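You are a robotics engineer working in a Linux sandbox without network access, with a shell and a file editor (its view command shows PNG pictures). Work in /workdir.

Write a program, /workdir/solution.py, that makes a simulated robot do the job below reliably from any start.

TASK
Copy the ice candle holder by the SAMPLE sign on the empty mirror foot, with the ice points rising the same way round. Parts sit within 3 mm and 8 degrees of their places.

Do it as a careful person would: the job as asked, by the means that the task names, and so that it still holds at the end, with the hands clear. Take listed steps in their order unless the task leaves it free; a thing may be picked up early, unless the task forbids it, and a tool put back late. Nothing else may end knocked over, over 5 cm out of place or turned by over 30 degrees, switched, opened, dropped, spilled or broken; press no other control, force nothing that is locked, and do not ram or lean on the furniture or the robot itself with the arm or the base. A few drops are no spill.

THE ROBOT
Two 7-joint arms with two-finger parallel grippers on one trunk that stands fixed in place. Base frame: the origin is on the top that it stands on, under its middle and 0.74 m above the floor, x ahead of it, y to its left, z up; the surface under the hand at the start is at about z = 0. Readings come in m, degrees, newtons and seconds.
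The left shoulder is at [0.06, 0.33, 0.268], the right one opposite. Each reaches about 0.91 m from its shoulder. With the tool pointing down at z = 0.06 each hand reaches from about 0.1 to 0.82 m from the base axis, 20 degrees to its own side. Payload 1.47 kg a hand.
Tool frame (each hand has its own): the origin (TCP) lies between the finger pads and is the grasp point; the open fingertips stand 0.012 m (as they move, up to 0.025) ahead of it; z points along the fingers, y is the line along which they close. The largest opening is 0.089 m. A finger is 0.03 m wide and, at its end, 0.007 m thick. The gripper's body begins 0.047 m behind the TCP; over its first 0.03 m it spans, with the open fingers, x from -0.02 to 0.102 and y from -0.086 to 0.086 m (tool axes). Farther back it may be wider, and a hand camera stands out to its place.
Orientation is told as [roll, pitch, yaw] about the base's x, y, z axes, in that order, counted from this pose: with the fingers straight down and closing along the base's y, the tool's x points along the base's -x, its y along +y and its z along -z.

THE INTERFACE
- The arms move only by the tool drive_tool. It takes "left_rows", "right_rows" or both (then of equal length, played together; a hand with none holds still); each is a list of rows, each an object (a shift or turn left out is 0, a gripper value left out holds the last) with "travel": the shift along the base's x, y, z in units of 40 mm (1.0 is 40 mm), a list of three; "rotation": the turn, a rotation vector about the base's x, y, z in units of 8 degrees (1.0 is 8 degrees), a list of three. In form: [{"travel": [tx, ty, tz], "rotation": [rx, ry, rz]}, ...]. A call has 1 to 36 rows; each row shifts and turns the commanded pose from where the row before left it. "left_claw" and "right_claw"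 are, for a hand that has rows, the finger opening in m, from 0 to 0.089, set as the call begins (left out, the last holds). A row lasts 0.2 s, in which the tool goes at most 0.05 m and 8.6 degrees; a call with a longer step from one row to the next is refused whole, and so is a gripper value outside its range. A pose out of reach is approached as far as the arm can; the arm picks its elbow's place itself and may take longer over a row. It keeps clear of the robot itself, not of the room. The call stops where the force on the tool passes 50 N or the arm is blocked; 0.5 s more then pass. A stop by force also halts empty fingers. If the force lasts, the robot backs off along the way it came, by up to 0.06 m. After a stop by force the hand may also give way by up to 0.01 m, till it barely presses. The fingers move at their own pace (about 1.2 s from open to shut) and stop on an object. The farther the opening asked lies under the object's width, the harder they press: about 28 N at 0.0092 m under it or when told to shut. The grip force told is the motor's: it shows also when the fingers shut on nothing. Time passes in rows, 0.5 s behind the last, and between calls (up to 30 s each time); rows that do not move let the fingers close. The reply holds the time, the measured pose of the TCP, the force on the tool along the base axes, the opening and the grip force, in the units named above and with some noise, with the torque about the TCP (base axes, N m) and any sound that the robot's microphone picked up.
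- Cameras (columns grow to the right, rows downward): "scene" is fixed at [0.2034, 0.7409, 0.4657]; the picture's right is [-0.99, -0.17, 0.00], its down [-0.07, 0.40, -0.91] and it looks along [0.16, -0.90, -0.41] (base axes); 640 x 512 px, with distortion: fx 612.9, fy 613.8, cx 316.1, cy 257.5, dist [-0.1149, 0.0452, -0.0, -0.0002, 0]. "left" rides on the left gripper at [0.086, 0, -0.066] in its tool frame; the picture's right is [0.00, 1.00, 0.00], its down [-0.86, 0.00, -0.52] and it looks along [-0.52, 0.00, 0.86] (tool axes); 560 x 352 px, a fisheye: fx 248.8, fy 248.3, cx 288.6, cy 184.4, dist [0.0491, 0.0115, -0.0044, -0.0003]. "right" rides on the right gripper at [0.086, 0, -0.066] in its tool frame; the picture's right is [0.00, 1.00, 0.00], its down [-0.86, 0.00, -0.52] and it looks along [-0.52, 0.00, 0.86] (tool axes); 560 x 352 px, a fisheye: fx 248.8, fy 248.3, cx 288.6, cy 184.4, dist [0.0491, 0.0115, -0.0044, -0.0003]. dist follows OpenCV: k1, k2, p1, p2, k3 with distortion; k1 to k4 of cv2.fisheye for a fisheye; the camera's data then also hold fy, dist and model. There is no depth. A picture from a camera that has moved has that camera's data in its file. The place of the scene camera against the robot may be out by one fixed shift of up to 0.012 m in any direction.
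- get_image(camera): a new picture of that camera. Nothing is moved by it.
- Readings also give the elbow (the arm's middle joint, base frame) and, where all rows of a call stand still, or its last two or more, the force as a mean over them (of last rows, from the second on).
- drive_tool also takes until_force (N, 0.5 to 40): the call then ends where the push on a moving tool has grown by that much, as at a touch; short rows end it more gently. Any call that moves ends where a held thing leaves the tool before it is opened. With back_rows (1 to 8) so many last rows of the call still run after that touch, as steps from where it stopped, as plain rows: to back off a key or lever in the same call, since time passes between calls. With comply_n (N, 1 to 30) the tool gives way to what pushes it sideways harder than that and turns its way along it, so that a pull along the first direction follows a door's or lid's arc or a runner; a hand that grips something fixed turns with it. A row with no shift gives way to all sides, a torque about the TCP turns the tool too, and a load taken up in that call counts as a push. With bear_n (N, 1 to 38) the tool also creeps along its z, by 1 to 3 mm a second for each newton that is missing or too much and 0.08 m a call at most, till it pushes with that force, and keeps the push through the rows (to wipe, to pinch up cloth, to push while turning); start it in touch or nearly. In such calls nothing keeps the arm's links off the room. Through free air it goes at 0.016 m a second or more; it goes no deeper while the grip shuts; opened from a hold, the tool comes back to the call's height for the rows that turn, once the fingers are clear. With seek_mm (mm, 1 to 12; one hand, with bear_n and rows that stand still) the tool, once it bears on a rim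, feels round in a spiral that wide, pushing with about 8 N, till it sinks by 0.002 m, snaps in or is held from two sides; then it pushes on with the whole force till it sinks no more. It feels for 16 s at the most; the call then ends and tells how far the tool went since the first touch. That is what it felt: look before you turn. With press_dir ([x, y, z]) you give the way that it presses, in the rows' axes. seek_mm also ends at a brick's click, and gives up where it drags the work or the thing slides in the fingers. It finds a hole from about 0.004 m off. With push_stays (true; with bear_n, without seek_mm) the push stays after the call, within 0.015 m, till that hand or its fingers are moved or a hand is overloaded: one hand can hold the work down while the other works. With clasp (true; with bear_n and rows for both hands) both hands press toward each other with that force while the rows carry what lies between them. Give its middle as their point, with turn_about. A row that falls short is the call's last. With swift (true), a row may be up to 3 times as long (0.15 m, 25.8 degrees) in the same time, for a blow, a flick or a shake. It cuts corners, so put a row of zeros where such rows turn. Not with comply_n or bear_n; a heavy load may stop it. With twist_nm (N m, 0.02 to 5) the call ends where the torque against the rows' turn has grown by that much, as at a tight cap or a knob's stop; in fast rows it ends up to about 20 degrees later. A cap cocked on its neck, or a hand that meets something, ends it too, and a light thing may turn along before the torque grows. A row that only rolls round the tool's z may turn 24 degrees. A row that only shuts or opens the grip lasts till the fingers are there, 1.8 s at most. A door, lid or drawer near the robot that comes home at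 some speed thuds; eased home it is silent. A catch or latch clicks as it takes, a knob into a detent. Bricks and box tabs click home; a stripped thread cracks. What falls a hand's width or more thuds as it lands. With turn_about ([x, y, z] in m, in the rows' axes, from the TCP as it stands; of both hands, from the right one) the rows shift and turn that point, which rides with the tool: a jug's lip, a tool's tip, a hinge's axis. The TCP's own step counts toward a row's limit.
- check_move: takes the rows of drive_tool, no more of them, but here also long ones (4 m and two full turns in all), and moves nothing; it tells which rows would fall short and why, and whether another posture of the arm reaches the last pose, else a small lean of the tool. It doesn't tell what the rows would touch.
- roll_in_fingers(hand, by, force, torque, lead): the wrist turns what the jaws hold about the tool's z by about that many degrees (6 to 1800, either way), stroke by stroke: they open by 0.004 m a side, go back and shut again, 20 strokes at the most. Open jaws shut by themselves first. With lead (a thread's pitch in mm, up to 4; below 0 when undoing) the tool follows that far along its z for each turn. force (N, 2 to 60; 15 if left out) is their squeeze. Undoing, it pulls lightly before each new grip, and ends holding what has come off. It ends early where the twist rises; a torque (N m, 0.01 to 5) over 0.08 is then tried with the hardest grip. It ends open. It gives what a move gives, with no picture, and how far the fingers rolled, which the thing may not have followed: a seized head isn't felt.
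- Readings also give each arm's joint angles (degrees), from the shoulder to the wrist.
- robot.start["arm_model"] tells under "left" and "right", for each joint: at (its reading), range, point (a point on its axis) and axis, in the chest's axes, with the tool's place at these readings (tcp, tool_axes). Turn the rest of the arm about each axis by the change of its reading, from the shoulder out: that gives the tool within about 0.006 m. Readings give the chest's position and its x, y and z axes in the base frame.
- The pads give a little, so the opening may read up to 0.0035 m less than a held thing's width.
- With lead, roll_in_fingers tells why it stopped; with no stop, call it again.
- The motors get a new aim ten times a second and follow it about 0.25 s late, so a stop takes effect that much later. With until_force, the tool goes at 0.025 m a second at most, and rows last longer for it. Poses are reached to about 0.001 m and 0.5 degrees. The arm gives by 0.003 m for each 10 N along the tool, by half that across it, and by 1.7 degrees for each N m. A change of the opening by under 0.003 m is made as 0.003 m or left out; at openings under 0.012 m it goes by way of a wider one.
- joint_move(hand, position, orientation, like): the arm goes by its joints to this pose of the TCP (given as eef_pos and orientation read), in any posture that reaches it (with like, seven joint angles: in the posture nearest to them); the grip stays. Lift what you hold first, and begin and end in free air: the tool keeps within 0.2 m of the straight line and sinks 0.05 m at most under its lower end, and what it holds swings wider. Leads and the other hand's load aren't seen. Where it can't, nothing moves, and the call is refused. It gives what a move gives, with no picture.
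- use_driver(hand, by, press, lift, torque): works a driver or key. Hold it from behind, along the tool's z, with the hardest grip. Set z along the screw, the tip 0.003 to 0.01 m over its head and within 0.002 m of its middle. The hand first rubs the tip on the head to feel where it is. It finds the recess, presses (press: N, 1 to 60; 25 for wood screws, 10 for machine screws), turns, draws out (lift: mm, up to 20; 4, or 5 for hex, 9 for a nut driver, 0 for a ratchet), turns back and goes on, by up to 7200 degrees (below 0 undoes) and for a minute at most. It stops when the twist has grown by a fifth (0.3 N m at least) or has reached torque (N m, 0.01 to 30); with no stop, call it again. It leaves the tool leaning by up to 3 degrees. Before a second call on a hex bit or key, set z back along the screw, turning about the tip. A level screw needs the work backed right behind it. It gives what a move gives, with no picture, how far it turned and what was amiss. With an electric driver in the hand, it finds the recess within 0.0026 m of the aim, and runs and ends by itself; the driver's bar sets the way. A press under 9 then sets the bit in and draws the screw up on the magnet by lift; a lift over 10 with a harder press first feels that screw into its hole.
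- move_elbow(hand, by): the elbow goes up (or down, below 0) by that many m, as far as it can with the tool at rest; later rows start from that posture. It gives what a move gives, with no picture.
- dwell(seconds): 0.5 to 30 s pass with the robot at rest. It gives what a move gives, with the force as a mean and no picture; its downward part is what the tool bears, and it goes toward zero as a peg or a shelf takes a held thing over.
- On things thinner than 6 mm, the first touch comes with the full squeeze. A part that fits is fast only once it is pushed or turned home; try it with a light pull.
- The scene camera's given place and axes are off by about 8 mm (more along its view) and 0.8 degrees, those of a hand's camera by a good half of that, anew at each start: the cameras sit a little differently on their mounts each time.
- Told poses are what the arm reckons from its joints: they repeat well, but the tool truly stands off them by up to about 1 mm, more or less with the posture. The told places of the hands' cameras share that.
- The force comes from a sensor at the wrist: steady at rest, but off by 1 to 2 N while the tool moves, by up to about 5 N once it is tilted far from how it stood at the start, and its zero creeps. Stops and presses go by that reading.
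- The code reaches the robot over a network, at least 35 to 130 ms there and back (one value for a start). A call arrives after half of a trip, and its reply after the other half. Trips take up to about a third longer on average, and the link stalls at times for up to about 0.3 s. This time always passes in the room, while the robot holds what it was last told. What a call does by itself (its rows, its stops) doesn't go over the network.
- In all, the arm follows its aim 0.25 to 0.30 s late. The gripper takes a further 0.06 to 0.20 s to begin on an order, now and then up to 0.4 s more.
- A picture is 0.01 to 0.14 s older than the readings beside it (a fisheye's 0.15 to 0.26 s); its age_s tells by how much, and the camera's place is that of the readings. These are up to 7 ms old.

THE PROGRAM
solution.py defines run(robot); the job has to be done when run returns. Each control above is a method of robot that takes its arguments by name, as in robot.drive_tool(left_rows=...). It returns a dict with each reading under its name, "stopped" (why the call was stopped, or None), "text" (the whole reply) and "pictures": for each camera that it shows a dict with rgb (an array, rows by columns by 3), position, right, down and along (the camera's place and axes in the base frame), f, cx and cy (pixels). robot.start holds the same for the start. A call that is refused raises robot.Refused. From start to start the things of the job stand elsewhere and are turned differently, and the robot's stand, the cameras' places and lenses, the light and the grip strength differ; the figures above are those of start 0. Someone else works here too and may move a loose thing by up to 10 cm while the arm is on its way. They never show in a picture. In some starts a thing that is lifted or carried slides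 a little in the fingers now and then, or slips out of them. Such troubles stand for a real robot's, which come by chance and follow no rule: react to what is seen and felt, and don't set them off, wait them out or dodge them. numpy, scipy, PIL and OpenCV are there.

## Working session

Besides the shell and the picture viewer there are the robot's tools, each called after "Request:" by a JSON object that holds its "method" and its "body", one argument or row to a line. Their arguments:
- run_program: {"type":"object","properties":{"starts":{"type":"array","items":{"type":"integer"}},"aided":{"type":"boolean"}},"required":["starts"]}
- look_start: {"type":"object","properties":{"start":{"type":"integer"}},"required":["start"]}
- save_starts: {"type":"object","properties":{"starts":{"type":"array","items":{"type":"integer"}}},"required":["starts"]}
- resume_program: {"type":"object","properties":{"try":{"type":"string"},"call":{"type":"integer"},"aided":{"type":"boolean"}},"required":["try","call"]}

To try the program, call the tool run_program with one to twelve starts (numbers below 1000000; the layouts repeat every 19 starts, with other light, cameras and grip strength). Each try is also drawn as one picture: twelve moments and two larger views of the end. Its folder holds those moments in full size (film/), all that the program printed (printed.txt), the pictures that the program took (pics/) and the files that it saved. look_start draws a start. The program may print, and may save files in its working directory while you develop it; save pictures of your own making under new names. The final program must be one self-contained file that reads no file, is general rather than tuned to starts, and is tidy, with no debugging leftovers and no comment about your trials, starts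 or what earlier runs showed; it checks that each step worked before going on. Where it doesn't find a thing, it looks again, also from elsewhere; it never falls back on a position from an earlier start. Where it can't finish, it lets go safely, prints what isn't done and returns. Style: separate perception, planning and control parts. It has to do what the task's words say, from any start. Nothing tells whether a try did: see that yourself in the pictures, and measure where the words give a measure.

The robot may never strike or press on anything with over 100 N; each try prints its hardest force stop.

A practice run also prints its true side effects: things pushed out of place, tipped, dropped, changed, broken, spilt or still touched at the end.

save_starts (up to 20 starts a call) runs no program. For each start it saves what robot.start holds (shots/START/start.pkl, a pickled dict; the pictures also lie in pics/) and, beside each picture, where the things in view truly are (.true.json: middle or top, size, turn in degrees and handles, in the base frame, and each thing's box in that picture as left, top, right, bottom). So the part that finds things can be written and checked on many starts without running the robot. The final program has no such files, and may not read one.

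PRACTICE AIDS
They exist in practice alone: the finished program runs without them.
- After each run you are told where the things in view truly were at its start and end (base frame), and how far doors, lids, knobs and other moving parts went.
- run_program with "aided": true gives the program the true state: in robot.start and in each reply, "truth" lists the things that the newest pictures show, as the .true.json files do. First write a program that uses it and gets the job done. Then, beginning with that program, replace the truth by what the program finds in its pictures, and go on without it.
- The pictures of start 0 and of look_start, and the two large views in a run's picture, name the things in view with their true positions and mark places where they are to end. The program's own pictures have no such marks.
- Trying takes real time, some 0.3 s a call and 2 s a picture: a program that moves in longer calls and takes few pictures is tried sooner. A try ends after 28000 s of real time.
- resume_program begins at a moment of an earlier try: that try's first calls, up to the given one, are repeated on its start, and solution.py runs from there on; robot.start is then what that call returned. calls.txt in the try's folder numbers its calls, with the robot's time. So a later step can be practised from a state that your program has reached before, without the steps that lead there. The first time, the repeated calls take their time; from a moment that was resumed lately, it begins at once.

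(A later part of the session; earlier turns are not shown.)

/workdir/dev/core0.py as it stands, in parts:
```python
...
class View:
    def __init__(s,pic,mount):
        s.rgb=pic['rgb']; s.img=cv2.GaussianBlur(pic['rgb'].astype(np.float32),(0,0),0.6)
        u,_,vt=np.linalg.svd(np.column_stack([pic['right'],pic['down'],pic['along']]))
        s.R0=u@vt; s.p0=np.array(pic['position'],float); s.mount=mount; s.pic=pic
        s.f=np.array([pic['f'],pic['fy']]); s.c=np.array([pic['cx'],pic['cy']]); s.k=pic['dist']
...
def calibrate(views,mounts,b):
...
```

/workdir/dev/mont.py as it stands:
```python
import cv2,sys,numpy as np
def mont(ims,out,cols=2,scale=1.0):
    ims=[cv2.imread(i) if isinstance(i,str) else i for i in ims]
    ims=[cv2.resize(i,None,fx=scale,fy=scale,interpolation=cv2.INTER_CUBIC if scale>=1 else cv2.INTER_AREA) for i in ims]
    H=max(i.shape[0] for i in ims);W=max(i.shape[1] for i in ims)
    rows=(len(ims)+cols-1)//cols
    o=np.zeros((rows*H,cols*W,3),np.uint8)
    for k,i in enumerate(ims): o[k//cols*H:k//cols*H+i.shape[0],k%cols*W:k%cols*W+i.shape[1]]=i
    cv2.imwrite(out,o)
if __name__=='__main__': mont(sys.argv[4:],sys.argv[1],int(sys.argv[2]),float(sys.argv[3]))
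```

```bash
cd /workdir/dev; cat > data.py <<'EOF'
import pickle,json,glob,numpy as np
def truth(s):
    seen={}
    for c in ['scene','left','right']:
        for t in json.load(open(f'/workdir/shots/{s%19}/pics/000_{c}.true.json'))['things']: seen[(t['name'],tuple(t['size']))]=t
    return list(seen.values())
def tget(T,name,L=None): return [t for t in T if name in t['name'] and (L is None or abs(t['size'][2]-L)<.002)][0]
EOF
cat > t3.py <<'EOF'
from core0 import *
from data import *
from mont import mont
ims=[];D={}
for s in range(10):
    P=pickle.load(open(f'../runs/004_start{s}/views.pkl','rb'));T=truth(s)
    mounts={'left':np.zeros(6),'right':np.zeros(6)}
    V=[View(p,mounts[p['cam']]) for p in P[3:] if p['cam']!='scene']
    t=tget(T,'board')
    b=calibrate(V,mounts,np.array([*t['centre'][:2],np.radians(t['yaw']+90),0.16,0.31]))
    D[s]=(V,b)
    o=[]
    for v in (V[0],V[2],V[5],V[7],V[9],V[12]):
        l=np.log(cv2.GaussianBlur(v.img,(0,0),1)+4);a=l[...,0]-l[...,2];g=l[...,1]-(l[...,0]+l[...,2])/2
        f=lambda m:'%.2f %.2f %3d'%(np.median(a[m]),np.median(g[m]),np.median(v.img[m].mean(1)))
        o.append(f(a<-.25)+' '+f(a>.3))
    print('    ',' | '.join(o[0:1]+o[2:4]+o[5:]))
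    if s in (2,5,8):
        for v in (V[1],V[4],V[11]):
            l=np.log(v.img+4);a=l[...,0]-l[...,2]
            ims.append(np.vstack([v.rgb[:270,:,::-1],cv2.applyColorMap(np.clip(a*150+128,0,255).astype(np.uint8),cv2.COLORMAP_TURBO)[:270]]))
pickle.dump(D,open('cal.pkl','wb'))
mont(ims,'../v/a.png',3)
EOF
python3 t3.py | sed 's/array//g'
```

```text
1080 0.15038844135270807 [ 0.3627  0.0181 -0.0898  0.1599  0.3102] {'left': ([-0.5,  5.7,  1.2, -0.3,  7.9,  2.6]), 'right': ([-0.9,  3.8,  7.3,  5.4, 11.1, -1. ])}
     -0.36 -0.04  71 0.38 0.05 139 | -0.36 -0.04  81 0.38 0.05 155 | -0.34 -0.04  68 0.42 0.05 125 | -0.34 -0.04  83 0.43 0.05 128
1093 0.1602479177851169 [ 0.3721 -0.0398 -0.0093  0.1598  0.3099] {'left': ([ 4.5,  2.7, -1. , -0.7, -6.3, -3.8]), 'right': ([-8.6,  1.5, -2.7, -0.8, -6.3, -0.9])}
     -0.34 -0.04  89 0.38 0.06 171 | -0.35 -0.04  83 0.39 0.06 153 | -0.32 -0.04  75 0.44 0.05 135 | -0.32 -0.04  89 0.44 0.05 149
1132 0.1561169910748212 [ 0.3357 -0.0955  0.0144  0.1597  0.3094] {'left': ([-1. ,  0.5,  1.4, -0.6, -0.9, -4.8]), 'right': ([ -0.1,  -1.8, -11.9,  -3.8,   3.1,   4. ])}
     -0.28 -0.06  74 0.44 0.03 151 | -0.29 -0.06  78 0.45 0.03 159 | -0.44 -0.04  57 0.35 0.06 105 | -0.43 -0.04  76 0.34 0.06 147
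1097 0.188369648192675 [0.3732 0.0154 0.0032 0.1599 0.3105] {'left': ([ 1.6,  1.7,  6.4, -0.8,  9.1, -3.3]), 'right': ([ 3.1,  2.3,  1.7, -3.6,  0.7, -4. ])}
     -0.28 -0.03  72 0.45 0.06 149 | -0.28 -0.04  85 0.46 0.06 164 | -0.27 -0.03  74 0.48 0.07 139 | -0.28 -0.03  84 0.50 0.07 134
1062 0.21096654006135834 [0.3736 0.0126 0.0076 0.1598 0.3101] {'left': ([ 2.9, -2.4,  1.3,  2.3, -0.3,  2.3]), 'right': ([-0.7,  3.1, -4.9, -5.9, -1.6,  3.5])}
     -0.36 -0.04  81 0.37 0.06 166 | -0.36 -0.04  85 0.38 0.06 167 | -0.32 -0.03  75 0.43 0.06 140 | -0.33 -0.03  81 0.43 0.06 136
979 0.13374134768126636 [ 0.3764 -0.018   0.0598  0.1599  0.3099] {'left': ([ 0.5,  2. , -2.8,  3.1, -0.9,  5.1]), 'right': ([-0. ,  1. ,  1.3, -3.9, -4.7, -0.8])}
     -0.27 -0.02  69 0.47 0.07 138 | -0.27 -0.02  76 0.48 0.08 148 | -0.27 -0.03  65 0.50 0.08 123 | -0.27 -0.02  58 0.50 0.08 121
1128 0.1825907992553072 [ 0.3331 -0.0212  0.0084  0.1597  0.3096] {'left': ([ 0.6, -0.9, -0.4,  2.8,  1.1,  2.1]), 'right': ([ 2.2, -4. , -0.1,  9.5,  3.4, -2.2])}
     -0.30 -0.03  79 0.42 0.07 152 | -0.30 -0.03  83 0.43 0.07 156 | -0.32 -0.03  67 0.44 0.07 126 | -0.33 -0.03  74 0.44 0.07 127
1025 0.1697271446870712 [ 3.739e-01  2.150e-02 -1.000e-04  1.598e-01  3.099e-01] {'left': ([ 0.8, -4.7,  3.5, -1. , 10.5, -8. ]), 'right': ([ 1.8,  2.5, -7.6, 10.1, -6. , -8.3])}
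     -0.27 -0.04  69 0.49 0.06 134 | -0.27 -0.04  83 0.50 0.06 146 | -0.36 -0.02  69 0.39 0.08 127 | -0.37 -0.02  72 0.40 0.08 123
1009 0.11766219767282848 [ 0.325  -0.0556 -0.0234  0.1598  0.31  ] {'left': ([ 0.2, -0.5, -4.8, -0.3,  3.7, -2.3]), 'right': ([  3.8,  -0.2, -11.1, -15.8,  -2.5,  -1.8])}
     -0.26 -0.03  88 0.48 0.06 173 | -0.27 -0.03  75 0.49 0.07 143 | -0.27 -0.03  82 0.49 0.07 149 | -0.28 -0.03  66 0.50 0.07 118
1071 0.18352412574417806 [ 0.3796 -0.0942  0.0055  0.1599  0.31  ] {'left': ([-1.7,  6.9,  0.1,  4.9, -4.6, 14.2]), 'right': ([-0.2,  5.5, -4.9,  7.3, -3.6, 10.4])}
     -0.34 -0.03  79 0.39 0.06 152 | -0.34 -0.03  84 0.39 0.06 154 | -0.35 -0.03  66 0.41 0.07 118 | -0.34 -0.03  83 0.40 0.07 139
```

View /workdir/v/a.png

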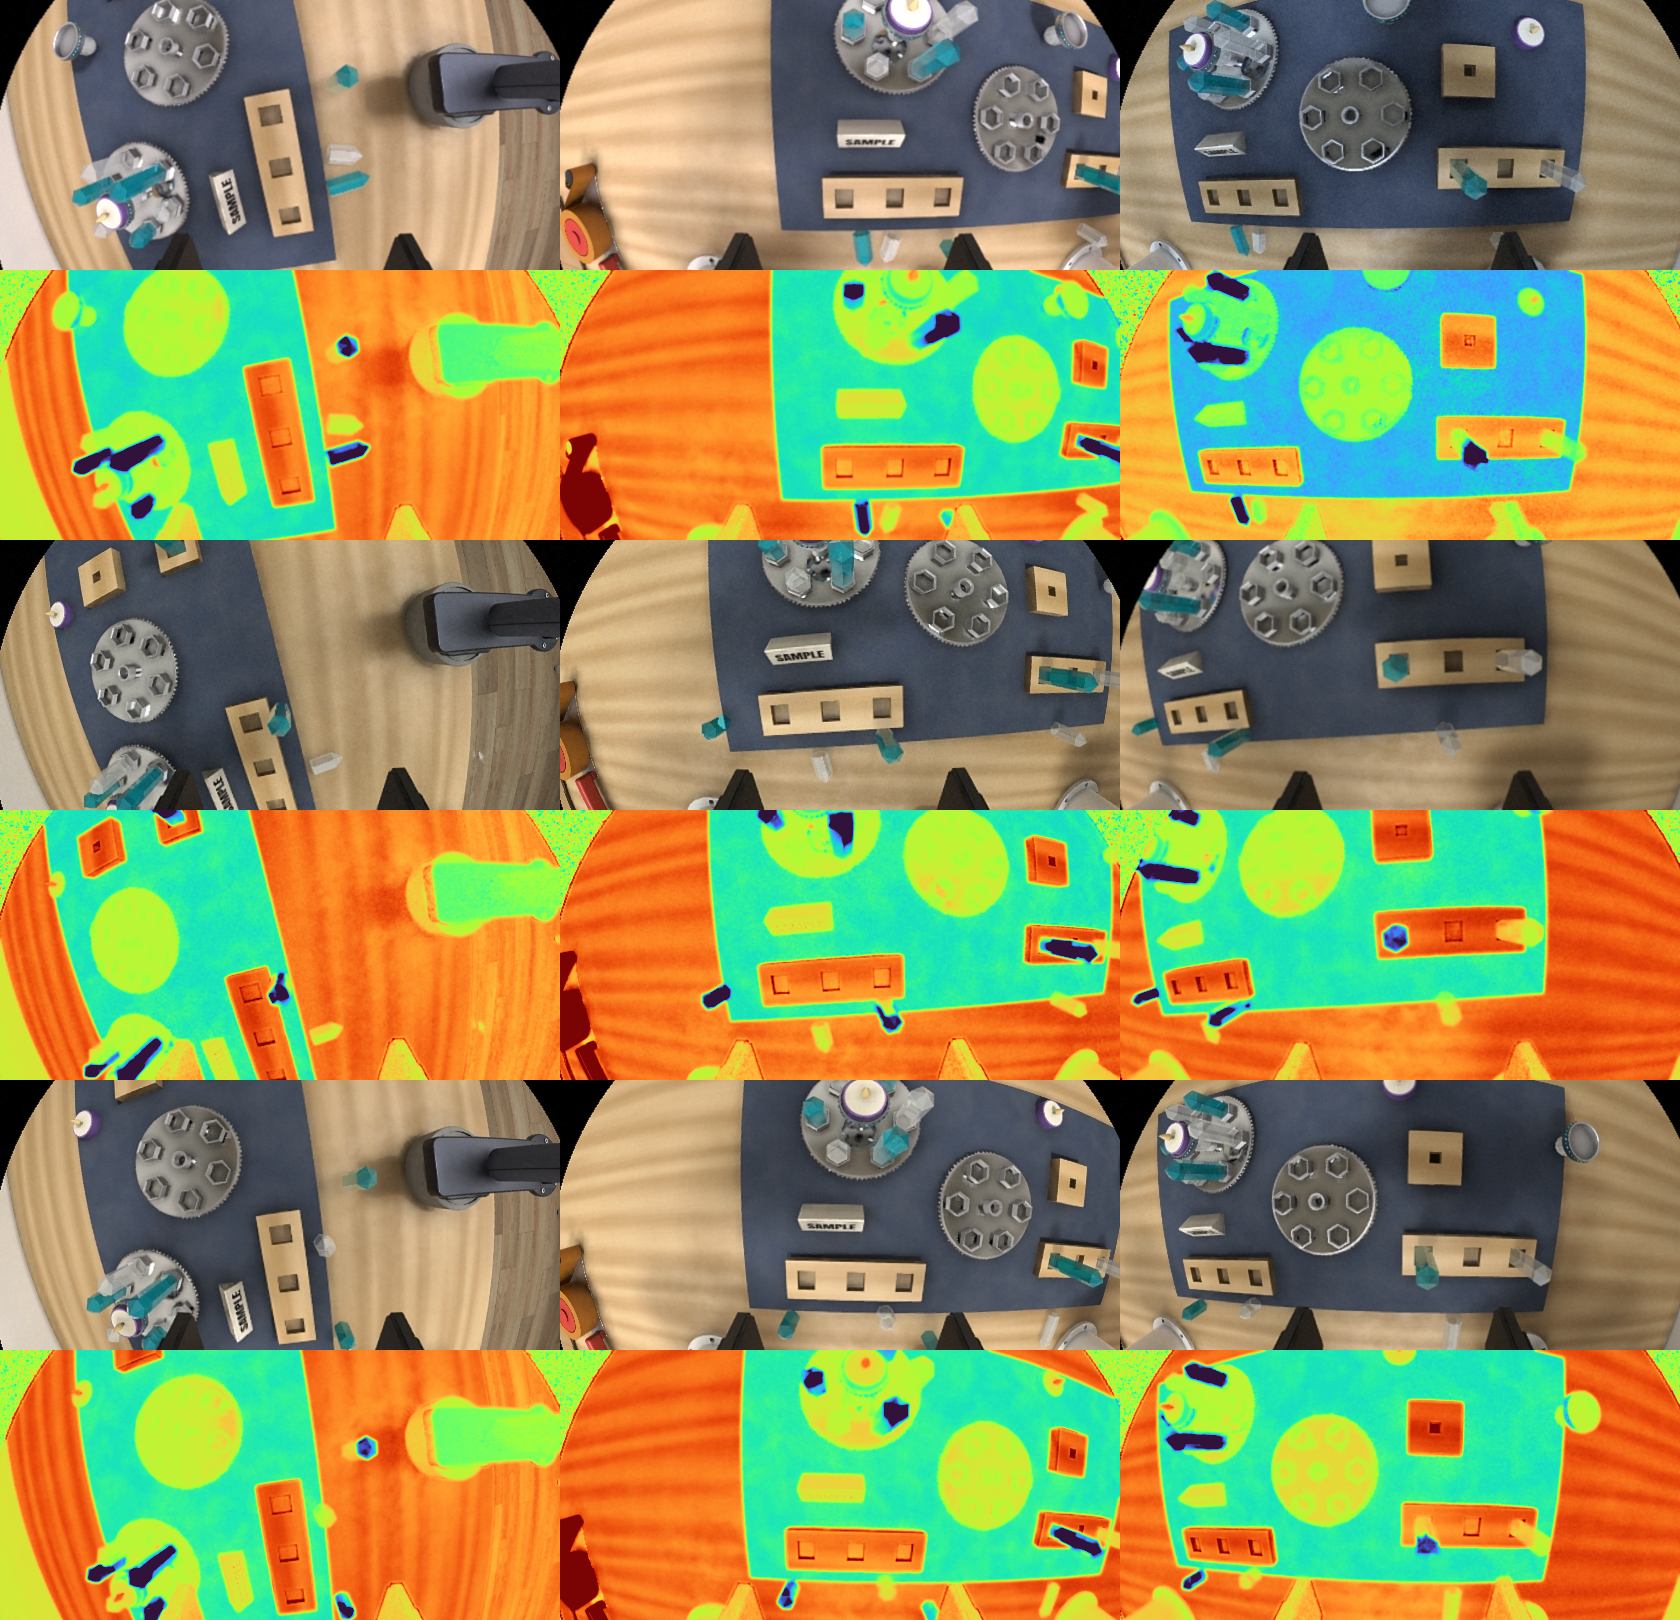

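```bash
mkdir -p /workdir/src; cd /workdir/src; cat > 10_models.py <<'EOF'
"""Copy the sample ice candle holder onto the empty mirror foot.

The file has five parts: models (geometry of the parts and of the hand), perception,
planning, control, and the job that ties them together.
Lengths are in metres and angles in radians; a pose is a 4 x 4 matrix in the base frame.
"""
from dataclasses import dataclass, field
from itertools import product

import cv2
import numpy as np
from scipy import ndimage
from scipy.optimize import least_squares
from scipy.spatial import cKDTree
from scipy.spatial.transform import Rotation

# ======================================================================================
# Models
# ======================================================================================

DEG = np.pi / 180
SIXTH = np.pi / 3
X, Y, Z = np.eye(3)
HANDS = ("left", "right")
SIDE = {"left": 1, "right": -1}
OTHER = {"left": "right", "right": "left"}

BOARD_TOP = 0.008
RACK_SIZE = (0.17, 0.05, 0.015)
RACK_FLOOR = 0.004
STAND_SIZE = (0.06, 0.06, 0.02)
SIGN_SIZE = (0.072, 0.032, 0.028)

POINT_WIDTH = 0.020
POINT_RADIUS = POINT_WIDTH / np.sqrt(3)
POINT_TIP = 0.012
POINT_LENGTHS = (0.042, 0.054, 0.066, 0.078, 0.090, 0.102)
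POINT_COLOURS = ("clear", "teal") * 3

FOOT_RADIUS = 0.068
MIRROR_TOP = 0.0105
SOCKET_RING = 0.047
SOCKET_TOP = 0.0205
TUBE_TOP = 0.0245

CUP_RADIUS = 0.0225
CUP_HEIGHT = 0.061
CUP_FLOOR = 0.050
PEG_LENGTH = 0.013
LIGHT_RADIUS = 0.019
LIGHT_BODY = 0.018
LIGHT_HEIGHT = 0.039

WIDEST = 0.089
TOOL_DOWN = np.diag([-1.0, 1.0, -1.0])
COLUMN_RADIUS = 0.066


class Trouble(Exception):
    """A step did not work; the message tells why."""


def unit(v):
    return v / (np.linalg.norm(v, axis=-1, keepdims=True) + 1e-12)


def wrap(angle, period=2 * np.pi):
    return (angle + period / 2) % period - period / 2


def turn(vector):
    return Rotation.from_rotvec(vector).as_matrix()


def turn_vector(matrix):
    return Rotation.from_matrix(matrix).as_rotvec()


def turn_between(a, b):
    """The rotation vector of the shortest turn that takes direction a to direction b."""
    axis = np.cross(a, b)
    return unit(axis) * np.arctan2(np.linalg.norm(axis), a @ b)


def pose_of(position=(0, 0, 0), rotation=np.eye(3)):
    position, rotation = np.asarray(position, float), np.asarray(rotation, float)
    pose = np.zeros(np.broadcast_shapes(position.shape[:-1], rotation.shape[:-2]) + (4, 4))
    pose[..., :3, :3], pose[..., :3, 3], pose[..., 3, 3] = rotation, position, 1
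    return pose


def upright(position, yaw=0.0):
    return pose_of(position, turn(yaw * Z))


def inverse(pose):
    return pose_of(-pose[:3, :3].T @ pose[:3, 3], pose[:3, :3].T)


def to_world(pose, points):
    return np.asarray(points) @ pose[:3, :3].T + pose[:3, 3]


def to_local(pose, points):
    return (np.asarray(points) - pose[:3, 3]) @ pose[:3, :3]


def shifted(pose, shift):
    return pose_of(pose[:3, 3] + shift, pose[:3, :3])


def nudged(pose, change, frame):
    """The pose after a shift and a turn (six numbers, or rows of six) given in a frame."""
    change = np.asarray(change, float)
    return frame @ pose_of(change[..., :3], turn(change[..., 3:])) @ inverse(frame) @ pose


def yaw_of(pose):
    return np.arctan2(pose[1, 0], pose[0, 0])


def tilt_of(pose):
    return np.arccos(np.clip(pose[2, 2], -1, 1))


def flat_distance(a, b):
    return np.linalg.norm(np.asarray(a)[..., :2] - np.asarray(b)[..., :2], axis=-1)


def circle(radius, height, sides):
    """Corners of a regular polygon that has a flat facing along x."""
    angle = (np.arange(sides) - 0.5) * 2 * np.pi / sides
    return np.column_stack([radius * np.cos(angle), radius * np.sin(angle), np.full(sides, height)])


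def pieces(start, end, step=0.006):
    """Cut segments of equal length into short ones: middles, half vectors, parent index."""
    count = max(1, round(np.linalg.norm(end[0] - start[0]) / step))
    share = ((np.arange(count) + 0.5) / count)[None, :, None]
    middle = start[:, None] * (1 - share) + end[:, None] * share
    parent = np.repeat(np.arange(len(start)), count)
    return middle.reshape(-1, 3), (end - start)[parent] / (2 * count), parent


SMOOTH, CREASE, RIDGE = range(3)


@dataclass
class Edges:
    """Short pieces of a model's edges, each with the normals of the two faces at it.

    A SMOOTH edge shows only as outline, a CREASE also as a step in shade,
    and a RIDGE is a narrow rim that shows as a bright line.
    """
    middle: np.ndarray
    half: np.ndarray
    normals: np.ndarray
    kind: np.ndarray

    @classmethod
    def between(cls, start, end, first, second, kind):
        middle, half, parent = pieces(start, end)
        return cls(middle, half, np.stack([first, second], 1)[parent], np.full(len(parent), kind))

    @classmethod
    def loop(cls, corners, kind):
        up = np.tile(Z, (len(corners), 1))
        return cls.between(corners, np.roll(corners, -1, 0), up, up, kind)

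    @classmethod
    def joined(cls, groups):
        return cls(*(np.concatenate(arrays) for arrays in zip(*(vars(g).values() for g in groups))))

    @classmethod
    def lathe(cls, profile, sides, rings=CREASE):
        """The edges of a convex body with this profile of (radius, height), bottom first."""
        corners = [circle(radius, height, sides) for radius, height in profile]
        along = np.roll(circle(1, 0, sides), -1, 0) - circle(1, 0, sides)
        walls = [unit(np.cross(along, high - low)) for low, high in zip(corners, corners[1:])]
        faces = [np.tile(-Z, (sides, 1)), *walls, np.tile(Z, (sides, 1))]
        groups = [cls.between(ring, np.roll(ring, -1, 0), faces[i], faces[i + 1], rings)
                  for i, ring in enumerate(corners) if profile[i][0] > 0]
        groups += [cls.between(low, high, wall, np.roll(wall, 1, 0), CREASE if sides == 6 else SMOOTH)
                   for low, high, wall in zip(corners, corners[1:], walls)]
        return cls.joined(groups)


class Shape:
    """A body round its z axis, with its origin in the middle of its bottom."""

    def __init__(self, profile, sides, edges, grip_band):
        self.radii, self.heights = np.array(profile).T
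        self.sides, self.edges, self.grip_band = sides, edges, grip_band
        self.length, self.radius = self.heights[-1], self.radii.max()
        self.centre = Z * self.length / 2
        self.surface = self._surface()

    def _surface(self, step=0.003):
        outline = np.column_stack([np.r_[0, self.radii, 0], np.r_[0, self.heights, self.length]])
        points = []
        for low, high in zip(outline, outline[1:]):
            for radius, height in np.linspace(low, high, int(np.linalg.norm(high - low) / step) + 1, False):
                ring = circle(radius, height, self.sides)
                points.append(ring)
                if self.sides == 6:
                    points.append(pieces(ring, np.roll(ring, -1, 0))[0])
        return np.vstack(points)

    def depth(self, points):
        """About how deep points (in the body's frame) lie inside it; below zero outside."""
        x, y, z = np.moveaxis(points, -1, 0)
        distance = np.hypot(x, y)
        if self.sides == 6:
            distance = distance * np.cos(wrap(np.arctan2(y, x), SIXTH)) / np.cos(SIXTH / 2)
        sideways = np.interp(z, self.heights, self.radii) - distance
        return np.minimum(sideways, np.minimum(z, self.length - z))


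def point_shape(length):
    profile = [(POINT_RADIUS, 0), (POINT_RADIUS, length - POINT_TIP), (0, length)]
    return Shape(profile, 6, Edges.lathe(profile, 6), (0, length - POINT_TIP))


def cup_shape():
    stem = [(0.009, PEG_LENGTH), (0.012, 0.022), (0.012, 0.038), (0.009, 0.047)]
    profile = [(0.006, 0), (0.006, PEG_LENGTH - 1e-4), *stem, (CUP_RADIUS, 0.0471), (CUP_RADIUS, CUP_HEIGHT)]
    mouth = [(CUP_RADIUS, CUP_HEIGHT - 0.001), (CUP_RADIUS, CUP_HEIGHT)]
    edges = Edges.joined([Edges.lathe(stem, 24, SMOOTH), Edges.lathe(mouth, 32, SMOOTH),
                          Edges.loop(circle(CUP_RADIUS - 0.001, CUP_HEIGHT, 32), RIDGE)])
    return Shape(profile, 32, edges, (0.047, CUP_HEIGHT))


def light_shape():
    body = [(LIGHT_RADIUS, 0), (LIGHT_RADIUS, LIGHT_BODY)]
    profile = [*body, (0.002, LIGHT_BODY + 1e-4), (0.004, 0.027), (0, LIGHT_HEIGHT)]
    edges = Edges.joined([Edges.lathe(body, 32, SMOOTH),
                          Edges.loop(circle(0.0175, LIGHT_BODY, 32), CREASE)])
    return Shape(profile, 32, edges, (0, LIGHT_BODY))


def socket_pose(index):
    """Where a seated ice point stands, in the foot's frame."""
    return upright(turn(index * SIXTH * Z) @ [SOCKET_RING, 0, MIRROR_TOP], index * SIXTH)


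def foot_shape():
    rim = circle(0.012 / np.cos(SIXTH / 2), SOCKET_TOP - MIRROR_TOP, 6)
    loops = [to_world(socket_pose(i), rim) for i in range(6)]
    loops += [circle(0.0086, TUBE_TOP, 16), circle(0.0662, MIRROR_TOP, 60)]
    edges = Edges.joined([Edges.loop(corners, RIDGE) for corners in loops])
    profile = [(FOOT_RADIUS, 0), (FOOT_RADIUS, MIRROR_TOP), (0.061, SOCKET_TOP),
               (0.011, SOCKET_TOP + 1e-4), (0.010, TUBE_TOP)]
    return Shape(profile, 72, edges, None)


@dataclass(eq=False)
class Thing:
    """A thing of the job; its pose is None as long as its place is not known."""
    name: str
    shape: Shape
    colour: str
    pose: np.ndarray = None
    seat: np.ndarray = None
    seat_depth: float = 0.0
    seated: bool = False

    @property
    def centre(self):
        return to_world(self.pose, self.shape.centre)

    @property
    def surface(self):
        return to_world(self.pose, self.shape.surface)

    @property
    def is_point(self):
        return self.shape.sides == 6


@dataclass
class Block:
    """A box that stands on the board or the table."""
    pose: np.ndarray
    size: tuple

    def covers(self, points, margin=0.0):
        flat = (np.asarray(points)[..., :2] - self.pose[:2, 3]) @ self.pose[:2, :2]
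        return np.all(np.abs(flat) < np.array(self.size[:2]) / 2 + margin, axis=-1)

    @property
    def top_corners(self):
        signs = np.array([[1, 1, 2], [-1, 1, 2], [-1, -1, 2], [1, -1, 2]])
        return to_world(self.pose, signs * self.size / 2)

    @property
    def surface(self):
        axes = [np.linspace(-0.5, 0.5, int(side / 0.004) + 2) for side in self.size]
        grid = np.stack(np.meshgrid(*axes), -1).reshape(-1, 3)
        outer = (np.abs(grid[:, :2]).max(1) > 0.499) | (grid[:, 2] > 0.499)
        return to_world(self.pose, (grid[outer] + Z / 2) * self.size)


def finger_reach(opening):
    """How far the fingertips stand ahead of the TCP; they swing forward as they close."""
    return np.sqrt(0.055 ** 2 - (0.0355 - (WIDEST - opening) / 2) ** 2) - 0.030


def hand_boxes(opening):
    """The hand as boxes (low corner, high corner) in the tool frame, the fingers first."""
    finger = np.array([[[-0.016, 0.000, -0.045], [0.016, 0.007, 0.000]],
                       [[-0.010, 0.000, -0.045], [0.010, 0.012, -0.008]],
                       [[-0.016, 0.000, -0.058], [0.016, 0.018, -0.038]],
                       [[-0.016, -0.008, -0.076], [0.016, 0.034, -0.052]],
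                       [[-0.012, 0.000, -0.110], [0.012, 0.043, -0.066]]])
    finger = finger + [0, opening / 2, finger_reach(opening)]
    fingers = np.stack([finger, np.sort(finger * [1, -1, 1], axis=1)], 1).reshape(-1, 2, 3)
    body = [[[-0.022, -0.054, -0.077], [0.026, 0.054, -0.047]],
            [[-0.040, -0.054, -0.160], [0.040, 0.054, -0.072]],
            [[-0.058, -0.020, -0.125], [0.000, 0.020, -0.075]],
            [[0.070, -0.016, -0.100], [0.116, 0.016, -0.056]],
            [[0.030, -0.008, -0.130], [0.090, 0.008, -0.078]],
            [[-0.052, -0.056, -0.290], [0.052, 0.056, -0.150]]]
    return np.vstack([fingers, body])


FINGER_BOXES = 10


EOF
cat > 20_perception.py <<'EOF'
# ======================================================================================
# Perception
# ======================================================================================

def ramp(value, low, high):
    return np.clip((value - low) / (high - low), 0, 1).astype(np.float32)


def sample(image, pixels):
    """Read an image between its pixels; zero outside."""
    flat = np.asarray(pixels, np.float32).reshape(-1, 2)
    padded = np.pad(flat, ((0, 256 - len(flat) % 256), (0, 0))).reshape(-1, 256, 2)
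    values = cv2.remap(image, padded, None, cv2.INTER_LINEAR).reshape(-1, *image.shape[2:])
    return values[:len(flat)].reshape(pixels.shape[:-1] + image.shape[2:])


class Camera:
    """What is learnt of a hand camera: the error of its mount and its colour cast."""

    def __init__(self):
        self.correction = np.zeros(6)
        self.board_tint, self.wood_tint = np.array([-0.32, -0.035]), np.array([0.43, 0.06])

    def learn_tints(self, views):
        tints = np.vstack([view.tint[view.valid > 0][::7] for view in views])
        for _ in range(3):
            self.board_tint, self.wood_tint = (
                np.median(tints[np.abs(tints - tint).max(1) < 0.2], axis=0)
                for tint in (self.board_tint, self.wood_tint))
        for view in views:
            view.classify()


class View:
    """One picture of a hand camera, with its geometry and its colour classes."""

    def __init__(self, picture, camera, tool, opening):
        self.camera, self.tool, self.opening = camera, tool, opening
        axes = Rotation.from_matrix(np.column_stack([picture[k] for k in ("right", "down", "along")]))
        self.told = pose_of(picture["position"], axes.as_matrix())
        self.focus = np.array([picture["f"], picture.get("fy", picture["f"])])
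        self.middle = np.array([picture["cx"], picture["cy"]])
        self.bend = np.r_[np.asarray(picture["dist"], float)[3::-1], 1]
        self.rgb = cv2.GaussianBlur(np.asarray(picture["rgb"], np.float32), (0, 0), 0.6)
        red, green, blue = np.moveaxis(np.log(self.rgb + 4), -1, 0)
        self.tint = np.dstack([red - blue, green - (red + blue) / 2])
        self.classify()

    def pose(self, correction=None):
        correction = self.camera.correction if correction is None else correction
        return self.told @ pose_of(correction[:3], turn(correction[3:]))

    @property
    def eye(self):
        return to_world(self.told, self.camera.correction[:3])

    def project(self, points, correction=None):
        local = to_local(self.pose(correction), points)
        off_axis = np.hypot(local[..., 0], local[..., 1]) + 1e-12
        angle = np.minimum(np.arctan2(off_axis, local[..., 2]), 1.6)
        scale = angle * np.polyval(self.bend, angle * angle) / off_axis
        return local[..., :2] * scale[..., None] * self.focus + self.middle

    def classify(self):
        """Soft masks by colour. Glass, mirror and white lie between the board's and the wood's tint."""
        board, wood = self.camera.board_tint, self.camera.wood_tint
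        tint = self.tint - (board + wood) / 2
        warmth = tint[..., 0] / ((wood[0] - board[0]) / 2)
        green = cv2.GaussianBlur(tint[..., 1] - warmth * (wood[1] - board[1]) / 2, (0, 0), 0.7)
        teal, purple = ramp(green, 0.04, 0.16), ramp(-green, 0.06, 0.16)
        plain = 1 - np.maximum(teal, purple)
        grey = ramp(-np.abs(warmth), -0.85, -0.5)
        solid = cv2.morphologyEx(np.maximum(grey, 1 - plain), cv2.MORPH_OPEN, np.ones((5, 5)))
        self.masks = {"solid": solid, "clear": solid * plain, "teal": teal, "purple": purple,
                      "wood": ramp(warmth, 0.0, 0.5) * plain, "board": ramp(-warmth, 0.3, 0.7) * plain}
        self.valid = self._valid()

    def _valid(self):
        """The pixels inside the lens's circle that the hand does not hide."""
        light = cv2.GaussianBlur(self.rgb.max(2), (0, 0), 1.5)
        labels, _ = ndimage.label(light < 14)
        corners = labels[[0, 0, -1, -1], [0, -1, 0, -1]]
        valid = np.uint8(~np.isin(labels, corners[corners > 0]))
        for box in hand_boxes(self.opening)[:FINGER_BOXES + 1]:
            points = np.array(list(product(*np.linspace(*box, 3).T)))
            cv2.fillConvexPoly(valid, cv2.convexHull(np.int32(self.project(to_world(self.tool, points)))), 0)
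        return cv2.erode(valid, np.ones((7, 7)), borderValue=0).astype(np.float32)

    def sees(self, points):
        return sample(self.valid, self.project(points)) > 0.99

    def profiles(self, middle, half, offsets):
        """Colours across pieces of edges, averaged along each: places, normals, colours, in sight."""
        place = self.project(middle)
        along = self.project(middle + half) - place
        normal = unit(along[:, ::-1] * [1, -1])
        across = place[:, None] + offsets[:, None] * normal[:, None]
        pixels = across[:, :, None] + np.linspace(-0.7, 0.7, 5)[:, None] * along[:, None, None]
        in_sight = sample(self.valid, across).min(1) > 0.99
        return place, normal, sample(self.rgb, pixels).mean(2), in_sight


def vote(views, points, names):
    """For each mask, the share of the views in which the points fall on it; and how many see them."""
    sums = np.zeros((len(names) + 1,) + points.shape[:-1], np.float32)
    for view in views:
        pixels = view.project(points).astype(np.float32)
        for total, mask in zip(sums, [view.masks[name] for name in names] + [1]):
            total += sample(mask * view.valid, pixels)
    return dict(zip(names, sums / np.maximum(sums[-1], 1))), sums[-1]


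def best_peaks(response, offsets, reach):
    """In each row the offset and the height of the best peak; near ones are preferred."""
    left, middle, right = response[:, :-2], response[:, 1:-1], response[:, 2:]
    merit = middle * ((middle > left) & (middle >= right)) * np.exp(-(offsets[1:-1] / reach) ** 2)
    at = np.arange(len(merit)), merit.argmax(1)
    bend = np.minimum(left[at] - 2 * middle[at] + right[at], -1e-9)
    between = np.clip((left[at] - right[at]) / (2 * bend), -1, 1) * (offsets[1] - offsets[0])
    return offsets[1:-1][at[1]] + between, middle[at] * (merit[at] > 0)


# ---- the board, and the cameras' mounts from its edges --------------------------------

CELL = 0.004
GRID = np.stack(np.meshgrid(np.arange(0.02, 0.70, CELL), np.arange(-0.58, 0.56, CELL),
                            np.arange(0.002, 0.13, CELL), indexing="ij"), -1)


def layer(height):
    return round((height - GRID[0, 0, 0, 2]) / CELL)


def find_board(views):
    share, seen = vote(views, GRID[:, :, layer(BOARD_TOP)], ["board"])
    labels, count = ndimage.label(ndimage.binary_opening((share["board"] > 0.5) & (seen > 1.5)))
    if not count:
        raise Trouble("the blue board is not in sight")
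    cells = GRID[:, :, 0, :2][labels == np.bincount(labels[labels > 0]).argmax()]
    centre, size, angle = cv2.minAreaRect(np.float32(cells))
    return Block(upright([*centre, 0], angle * DEG), (*size, BOARD_TOP))


def calibrate(views, board):
    """Fit the cameras' mounts and the board so that its edges agree in all views."""
    cameras = list(dict.fromkeys(view.camera for view in views))
    shares = [np.linspace(0.03, 0.97, int(board.size[i % 2] / 0.013))[:, None] for i in range(4)]

    def board_from(values):
        return Block(upright([*values[:2], 0], values[2]), (*values[3:5], BOARD_TOP))

    def outline(values):
        corners = board_from(values).top_corners
        sides = list(zip(corners, np.roll(corners, -1, 0) - corners, shares))
        return (np.vstack([start + way * share for start, way, share in sides]),
                np.vstack([unit(way) * 0.005 + 0 * share for _, way, share in sides]))

    def correction(values, view):
        return values[5:].reshape(-1, 6)[cameras.index(view.camera)]

    def sight(view, values, reach):
        offsets = np.arange(-reach - 3, reach + 3.1, 0.5)
        place, normal, colours, good = view.profiles(*outline(values), offsets)
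        warmth = (colours[..., 0] - colours[..., 2]) / (colours.mean((1, 2))[:, None] + 10)
        shift, height = best_peaks(warmth[:, 4:-8] - warmth[:, 8:-4], offsets[6:-6], 2 * reach)
        found = place + shift[:, None] * normal
        good &= (height > 0.08) & (sample(view.masks["board"], found + 4 * normal) > 0.8)
        good &= sample(view.masks["wood"], found - 4 * normal) > 0.8
        return good, found[good], normal[good]

    def errors(values, sights):
        middle = outline(values)[0]
        misses = [((view.project(middle[good], correction(values, view)) - found) * normal).sum(1)
                  for view, (good, found, normal) in zip(views, sights)]
        return np.concatenate(misses + [values[5:] / 0.03])

    values = np.r_[board.pose[:2, 3], yaw_of(board.pose), board.size[:2],
                   np.ravel([camera.correction for camera in cameras])]
    for reach in (14, 7, 3, 2):
        sights = [sight(view, values, reach) for view in views]
        values = least_squares(errors, values, args=(sights,), loss="cauchy", f_scale=reach / 5, x_scale=1e-3).x
        for view in views:
            view.camera.correction = correction(values, view)
    misses = errors(values, sights)
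    if len(misses) < 20 * len(views) or np.median(np.abs(misses)) > 0.6:
        raise Trouble("the pictures of the board do not agree")
    for view in views:
        view.classify()
    return board_from(values)


# ---- fitting a model to the pictures ---------------------------------------------------

def hidden(points, eye, bodies):
    """Which points have one of the bodies (shape, pose) between them and the eye."""
    rays = points[:, None] + np.arange(0.003, 0.16, 0.004)[:, None] * unit(eye - points)[:, None]
    covered = np.zeros(len(points), bool)
    for shape, pose, margin in bodies:
        covered |= (shape.depth(to_local(pose, rays)) > -margin).any(1)
    return covered


def sight_edges(view, shape, pose, reach, screens):
    """Look across a model's edges for their images: model points, places, normals, weights."""
    edges = shape.edges
    facing = np.einsum("nfk,nk->nf", edges.normals, unit(to_local(pose, view.eye) - edges.middle))
    outline = (facing.min(1) <= 0) & (facing.max(1) > 0)
    shown = outline | ((facing.min(1) > 0.2) & (edges.kind != SMOOTH))
    bodies = [(shape, pose, -0.001)] + [(thing.shape, thing.pose, 0.0015) for thing in screens]
    shown[shown] = ~hidden(to_world(pose, edges.middle[shown]), view.eye, bodies)
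    middle, half = to_world(pose, edges.middle[shown]), edges.half[shown] @ pose[:3, :3].T
    distance = np.linalg.norm(to_world(pose, shape.centre) - view.eye)
    wide = int(np.clip(round(2 * 0.0022 * view.focus[0] / distance), 4, 9))
    offsets = np.arange(-2 * reach - wide - 1, 2 * reach + wide + 2) / 2
    place, normal, colours, good = view.profiles(middle, half, offsets)
    colours = colours / (colours.mean((1, 2), keepdims=True) + 10)
    red, green, blue = np.moveaxis(colours, -1, 0)
    light = colours.mean(2)
    channels = np.dstack([light, 1.5 * (red - blue), 1.5 * (green - (red + blue) / 2)])

    def moved(values, by):
        return values[:, wide + by:values.shape[1] - wide + by]

    step = np.linalg.norm(moved(channels, 2) - moved(channels, -2), axis=2)
    broad = ndimage.gaussian_filter1d(light, wide / 4, axis=1)
    rise, fall = moved(broad, 0) - moved(broad, -wide), moved(broad, 0) - moved(broad, wide)
    ridge = np.sqrt(np.maximum(rise, 0) * np.maximum(fall, 0))
    is_ridge = edges.kind[shown] == RIDGE
    shift, height = best_peaks(np.where(is_ridge[:, None], ridge, step), offsets[wide:-wide], reach)
    weight = ramp(height, 0.03, 0.15) * np.where(outline[shown] | is_ridge, 1, 0.5)
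    return edges.middle[shown][good], (place + shift[:, None] * normal)[good], normal[good], weight[good]


@dataclass
class Fit:
    pose: np.ndarray
    agreement: float
    spread: np.ndarray


def fit_edges(shape, pose, views, leeway, frame=None, screens=(), reaches=(4, 3, 2, 2)):
    """Move a model until its edges lie on those in the pictures.

    leeway tells how far the pose may be off along and about the axes of the frame.
    """
    frame = pose_of(pose[:3, 3]) if frame is None else frame
    stiffness = np.diag(1 / (np.asarray(leeway) + 1e-6) ** 2)
    change, probes = np.zeros(6), np.vstack([np.zeros(6), 1e-5 * np.eye(6)])
    for reach in reaches:
        poses = nudged(pose, change + probes, frame)
        rows, weights = [], []
        for view in views:
            points, found, normal, weight = sight_edges(view, shape, poses[0], reach, screens)
            placed = np.stack([to_world(each, points) for each in poses])
            rows.append(((view.project(placed) - found) * normal).sum(2).T)
            weights.append(weight)
        rows, weights = np.vstack(rows), np.concatenate(weights)
        miss, slope, step = rows[:, 0], (rows[:, 1:] - rows[:, :1]) / 1e-5, np.zeros(6)
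        for _ in range(8):
            trust = weights / (1 + ((miss + slope @ step) / (0.3 * reach)) ** 2)
            firmness = slope.T @ (trust[:, None] * slope) + stiffness
            step = -np.linalg.solve(firmness, slope.T @ (trust * miss) + stiffness @ change)
        change += step
    agreement = np.sum(weights * (np.abs(miss + slope @ step) < 0.8)) / max(len(weights), 20)
    return Fit(nudged(pose, change, frame), agreement, np.sqrt(np.diag(np.linalg.inv(firmness))))


def outline_scores(thing, poses, views):
    """For each pose, how well the outline parts the thing's colour from the rest (up to 1)."""
    edges, total, count = thing.shape.edges, np.zeros(len(poses)), np.zeros(len(poses))
    outward = edges.normals.sum(1)
    lever = np.einsum("nfk,nk->nf", edges.normals, edges.middle)
    for view in views:
        eyes = np.einsum("pkj,pk->pj", poses[:, :3, :3], view.eye - poses[:, :3, 3])
        facing = np.einsum("nfk,pk->pnf", edges.normals, eyes, optimize=True) > lever
        which, edge = np.nonzero(facing[..., 0] != facing[..., 1])
        middle, half, out = (np.einsum("njk,nk->nj", poses[which, :3, :3], vectors[edge])
                             for vectors in (edges.middle, edges.half, outward))
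        middle += poses[which, :3, 3]
        ray = middle - view.eye
        across = np.cross(unit(ray), half)
        weight = np.linalg.norm(across, axis=1)
        gap = 2.0 * np.linalg.norm(ray, axis=1) / view.focus[0] * np.sign((across * out).sum(1))
        across = unit(across) * gap[:, None]
        pixels = view.project(np.stack([middle - across, middle + across]))
        weight *= sample(view.valid, pixels).min(0)
        inside, outside = sample(view.masks["solid" if thing.colour == "purple" else thing.colour], pixels)
        total += np.bincount(which, weight * (inside - outside), len(poses))
        count += np.bincount(which, weight, len(poses))
    return total / np.maximum(count, 0.03)


def climb(thing, pose, views, leeway, frame=None, rounds=7):
    """Search round a pose for the one whose outline fits best: that pose and its score."""
    frame = pose_of(to_world(pose, thing.shape.centre), pose[:3, :3]) if frame is None else frame
    random = np.random.default_rng(0)
    mean, spread = np.zeros(6), np.asarray(leeway, float)
    best = mean
    for _ in range(rounds):
        changes = np.vstack([best, mean, mean + spread * random.normal(size=(46, 6))])
        scores = outline_scores(thing, nudged(pose, changes, frame), views)
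        elite = changes[np.argsort(-scores)[:8]]
        best, mean, spread = elite[0], elite.mean(0), 0.35 * spread + 0.6 * elite.std(0)
    return nudged(pose, best, frame), scores.max()


def nearest_views(views, point, count):
    seeing = [view for view in views if view.sees(point[None])[0]]
    return sorted(seeing, key=lambda view: np.linalg.norm(view.eye - point))[:count]


def fit_foot(foot, pose, views, screens=(), any_yaw=False):
    """Fit a foot to its bright rims, trying all turns of it if asked to."""
    leeway = (0.004, 0.004, 0.001, 0, 0, 0.1)
    if any_yaw:
        starts = [pose @ upright((0, 0, 0), yaw) for yaw in np.arange(-25, 35, 10) * DEG]
        fits = [fit_edges(foot.shape, start, views, leeway, None, screens, (6, 4, 3)) for start in starts]
        pose = max(fits, key=lambda fit: fit.agreement).pose
    return fit_edges(foot.shape, pose, views, leeway, None, screens)


# ---- finding things in the whole scene -------------------------------------------------

class Hull:
    """The room above the table, carved by several views: where do all of them show a colour?"""

    def __init__(self, views):
        self.views = views
        self.share, self.seen = vote(views, GRID, ["solid", "clear", "teal", "purple", "wood"])
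        for share in self.share.values():
            share *= self.seen > 1.9

    def read(self, name, points):
        index = np.rint((points - GRID[0, 0, 0]) / CELL).astype(int)
        return self.share[name][tuple(np.moveaxis(np.clip(index, 0, np.array(GRID.shape[:3]) - 1), -1, 0))]


def match_block(evidence, size):
    """The place where a box of this size covers most of the evidence and leaves least round it."""
    reach = np.arange(-26, 27) * CELL
    cells = np.stack(np.meshgrid(reach, reach, indexing="ij"), -1)
    best = (-np.inf, None)
    for yaw in np.arange(0, 180, 2) * DEG:
        outside = (np.abs(cells @ turn(yaw * Z)[:2, :2]) - np.array(size[:2]) / 2).max(-1)
        inner = ramp(-outside, -CELL / 2, CELL / 2)
        kernel = (2 * inner - ramp(-outside, -0.010, -0.006)) / inner.sum()
        score = cv2.resize(cv2.filter2D(evidence, -1, kernel), None, fx=4, fy=4, interpolation=cv2.INTER_CUBIC)
        if score.max() > best[0]:
            at = (np.array(np.unravel_index(score.argmax(), score.shape)) - 1.5) / 4
            best = (score.max(), Block(upright([*(GRID[0, 0, 0, :2] + at * CELL), BOARD_TOP], yaw), size))
    return best[1] if best[0] > 0.35 else None


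def find_discs(hull, free):
    """The middles of the two mirror feet; the one that carries more comes last."""
    reach = np.arange(-22, 23) * CELL
    radius = np.hypot(*np.meshgrid(reach, reach))
    inner, outer = radius < FOOT_RADIUS, (radius > FOOT_RADIUS + CELL) & (radius < FOOT_RADIUS + 4 * CELL)
    score = cv2.filter2D(hull.share["solid"][:, :, layer(BOARD_TOP + MIRROR_TOP)] * free, -1,
                         inner / inner.sum() - outer / outer.sum())
    discs = []
    for _ in range(2):
        if score.max() < 0.5:
            raise Trouble("the two mirror feet are not both in sight")
        centre = np.r_[GRID[:, :, 0, :2][np.unravel_index(score.argmax(), score.shape)], BOARD_TOP]
        distance = flat_distance(GRID[:, :, 0], centre)
        discs.append((np.sum(hull.share["teal"][distance < FOOT_RADIUS] > 0.6), centre))
        score[distance < 1.8 * FOOT_RADIUS] = 0
    return [centre for _, centre in sorted(discs, key=lambda disc: disc[0])]


def read_sample(hull, centre, points):
    """How the sample is built: the bearing of its shortest point and the way round (+1 or -1)."""
    bearings = np.arange(0, 360, 2) * DEG
    views, best = nearest_views(hull.views, centre + 0.06 * Z, 8), {}
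    for way in (1, -1):
        scores = sum(outline_scores(point, np.array([upright(centre, bearing) @ socket_pose(way * rank)
                                                     for bearing in bearings]), views)
                     for rank, point in enumerate(points))
        best[way] = (scores.max(), bearings[scores.argmax()])
    way = max(best, key=best.get)
    if best[way][0] < 1.08 * best[-way][0]:
        raise Trouble("the order of the sample's points is not clear")
    return best[way][1], way


def resting_poses(thing):
    """The ways in which a thing can rest on level ground, with its middle over the origin."""
    shape = thing.shape
    lean = np.pi / 2 - np.arctan2(shape.radius - shape.radii[0], shape.heights[shape.radii.argmax()] + 1e-9)
    turns = [np.eye(3)] + [turn(yaw * Z) @ turn(lean * Y) for yaw in np.arange(0, 360, 15) * DEG]
    if not thing.is_point:
        turns.append(turn(np.pi * Y))
    poses = []
    for rotation in turns:
        middle = rotation @ shape.centre
        poses.append(pose_of([-middle[0], -middle[1], -(shape.surface @ rotation[2]).min()], rotation))
    return poses


def guess_poses(hull, thing, places, count=4):
    """The resting poses over the given places at which a thing fills the carved room best."""
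    shape, random = thing.shape, np.random.default_rng(0)
    reach = shape.radius + 0.012
    cloud = random.uniform([-reach, -reach, -0.012], [reach, reach, shape.length + 0.012], (4000, 3))
    depth = shape.depth(cloud)
    inner, shell = cloud[depth > 0.001][:80], cloud[(depth < -0.004) & (depth > -0.011)][:120]
    guesses = []
    for pose in resting_poses(thing):
        around = to_world(pose, shell)
        inside, around = places[:, None] + to_world(pose, inner), places[:, None] + around[around[:, 2] > 0.002]
        if thing.colour == "purple":
            score = hull.read("solid", inside).mean(1) - hull.read("solid", around).mean(1)
            score *= ramp(hull.read("purple", inside).mean(1), 0.03, 0.15)
        else:
            score = (hull.read(thing.colour, inside) ** 2).mean(1) - (hull.read(thing.colour, around) ** 2).mean(1)
        guesses += [(score[i], shifted(pose, places[i])) for i in np.argsort(-score)[:40] if score[i] > 0.15]
    chosen = []
    for _, pose in sorted(guesses, key=lambda guess: -guess[0]):
        if all(np.linalg.norm(to_world(pose, shape.centre) - to_world(other, shape.centre)) > 0.02
               or pose[:3, 2] @ other[:3, 2] < 0.3 for other in chosen):
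            chosen.append(pose)
            if len(chosen) == count:
                break
    return chosen


STANDING = np.array([0.003, 0.003, 0.001, 0, 0, 0.3])
ANY_WAY = np.array([0.002, 0.002, 0.003, 0.08, 0.08, 0.1])


def stands(pose):
    return tilt_of(pose) < 4 * DEG


def settle_guess(thing, pose, views):
    """Refine a rough pose by the outline; a standing thing stays upright unless a lean fits better."""
    views = nearest_views(views, to_world(pose, thing.shape.centre), 7)
    if not stands(pose):
        return climb(thing, pose, views, ANY_WAY)
    pose, score = climb(thing, pose, views, STANDING)
    leaning, leaning_score = climb(thing, pose, views, ANY_WAY * [1, 1, 1, 2, 2, 1])
    if leaning_score > score + 0.05 and not stands(leaning):
        return leaning, leaning_score
    return pose, score


class Scene:
    """All that is known of the things on the table."""

    def __init__(self, columns):
        self.columns = columns
        self.points = [Thing(f"{round(1000 * length)} mm {colour} ice point", point_shape(length), colour,
                             seat_depth=SOCKET_TOP - MIRROR_TOP)
                       for length, colour in zip(POINT_LENGTHS, POINT_COLOURS)]
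        cup_seat = pose_of((TUBE_TOP - PEG_LENGTH) * Z)
        self.cup = Thing("candle cup", cup_shape(), "clear", seat=cup_seat, seat_depth=PEG_LENGTH)
        self.light = Thing("tea light", light_shape(), "purple", seat=shifted(cup_seat, CUP_FLOOR * Z),
                           seat_depth=CUP_HEIGHT - CUP_FLOOR)
        self.parts = [*self.points, self.cup, self.light]
        self.foot = Thing("mirror foot", foot_shape(), "clear")
        self.board = self.sample = self.sign = self.stand = None
        self.racks, self.sample_parts = [], []
        self.clutter = np.zeros((0, 3))

    def off_robot(self, points):
        return np.all([flat_distance(points, column) > COLUMN_RADIUS + 0.008 for column in self.columns], axis=0)

    def ground(self, points):
        """The height of the table or the board under the points."""
        return BOARD_TOP * self.board.covers(points)

    def find_fixtures(self, hull):
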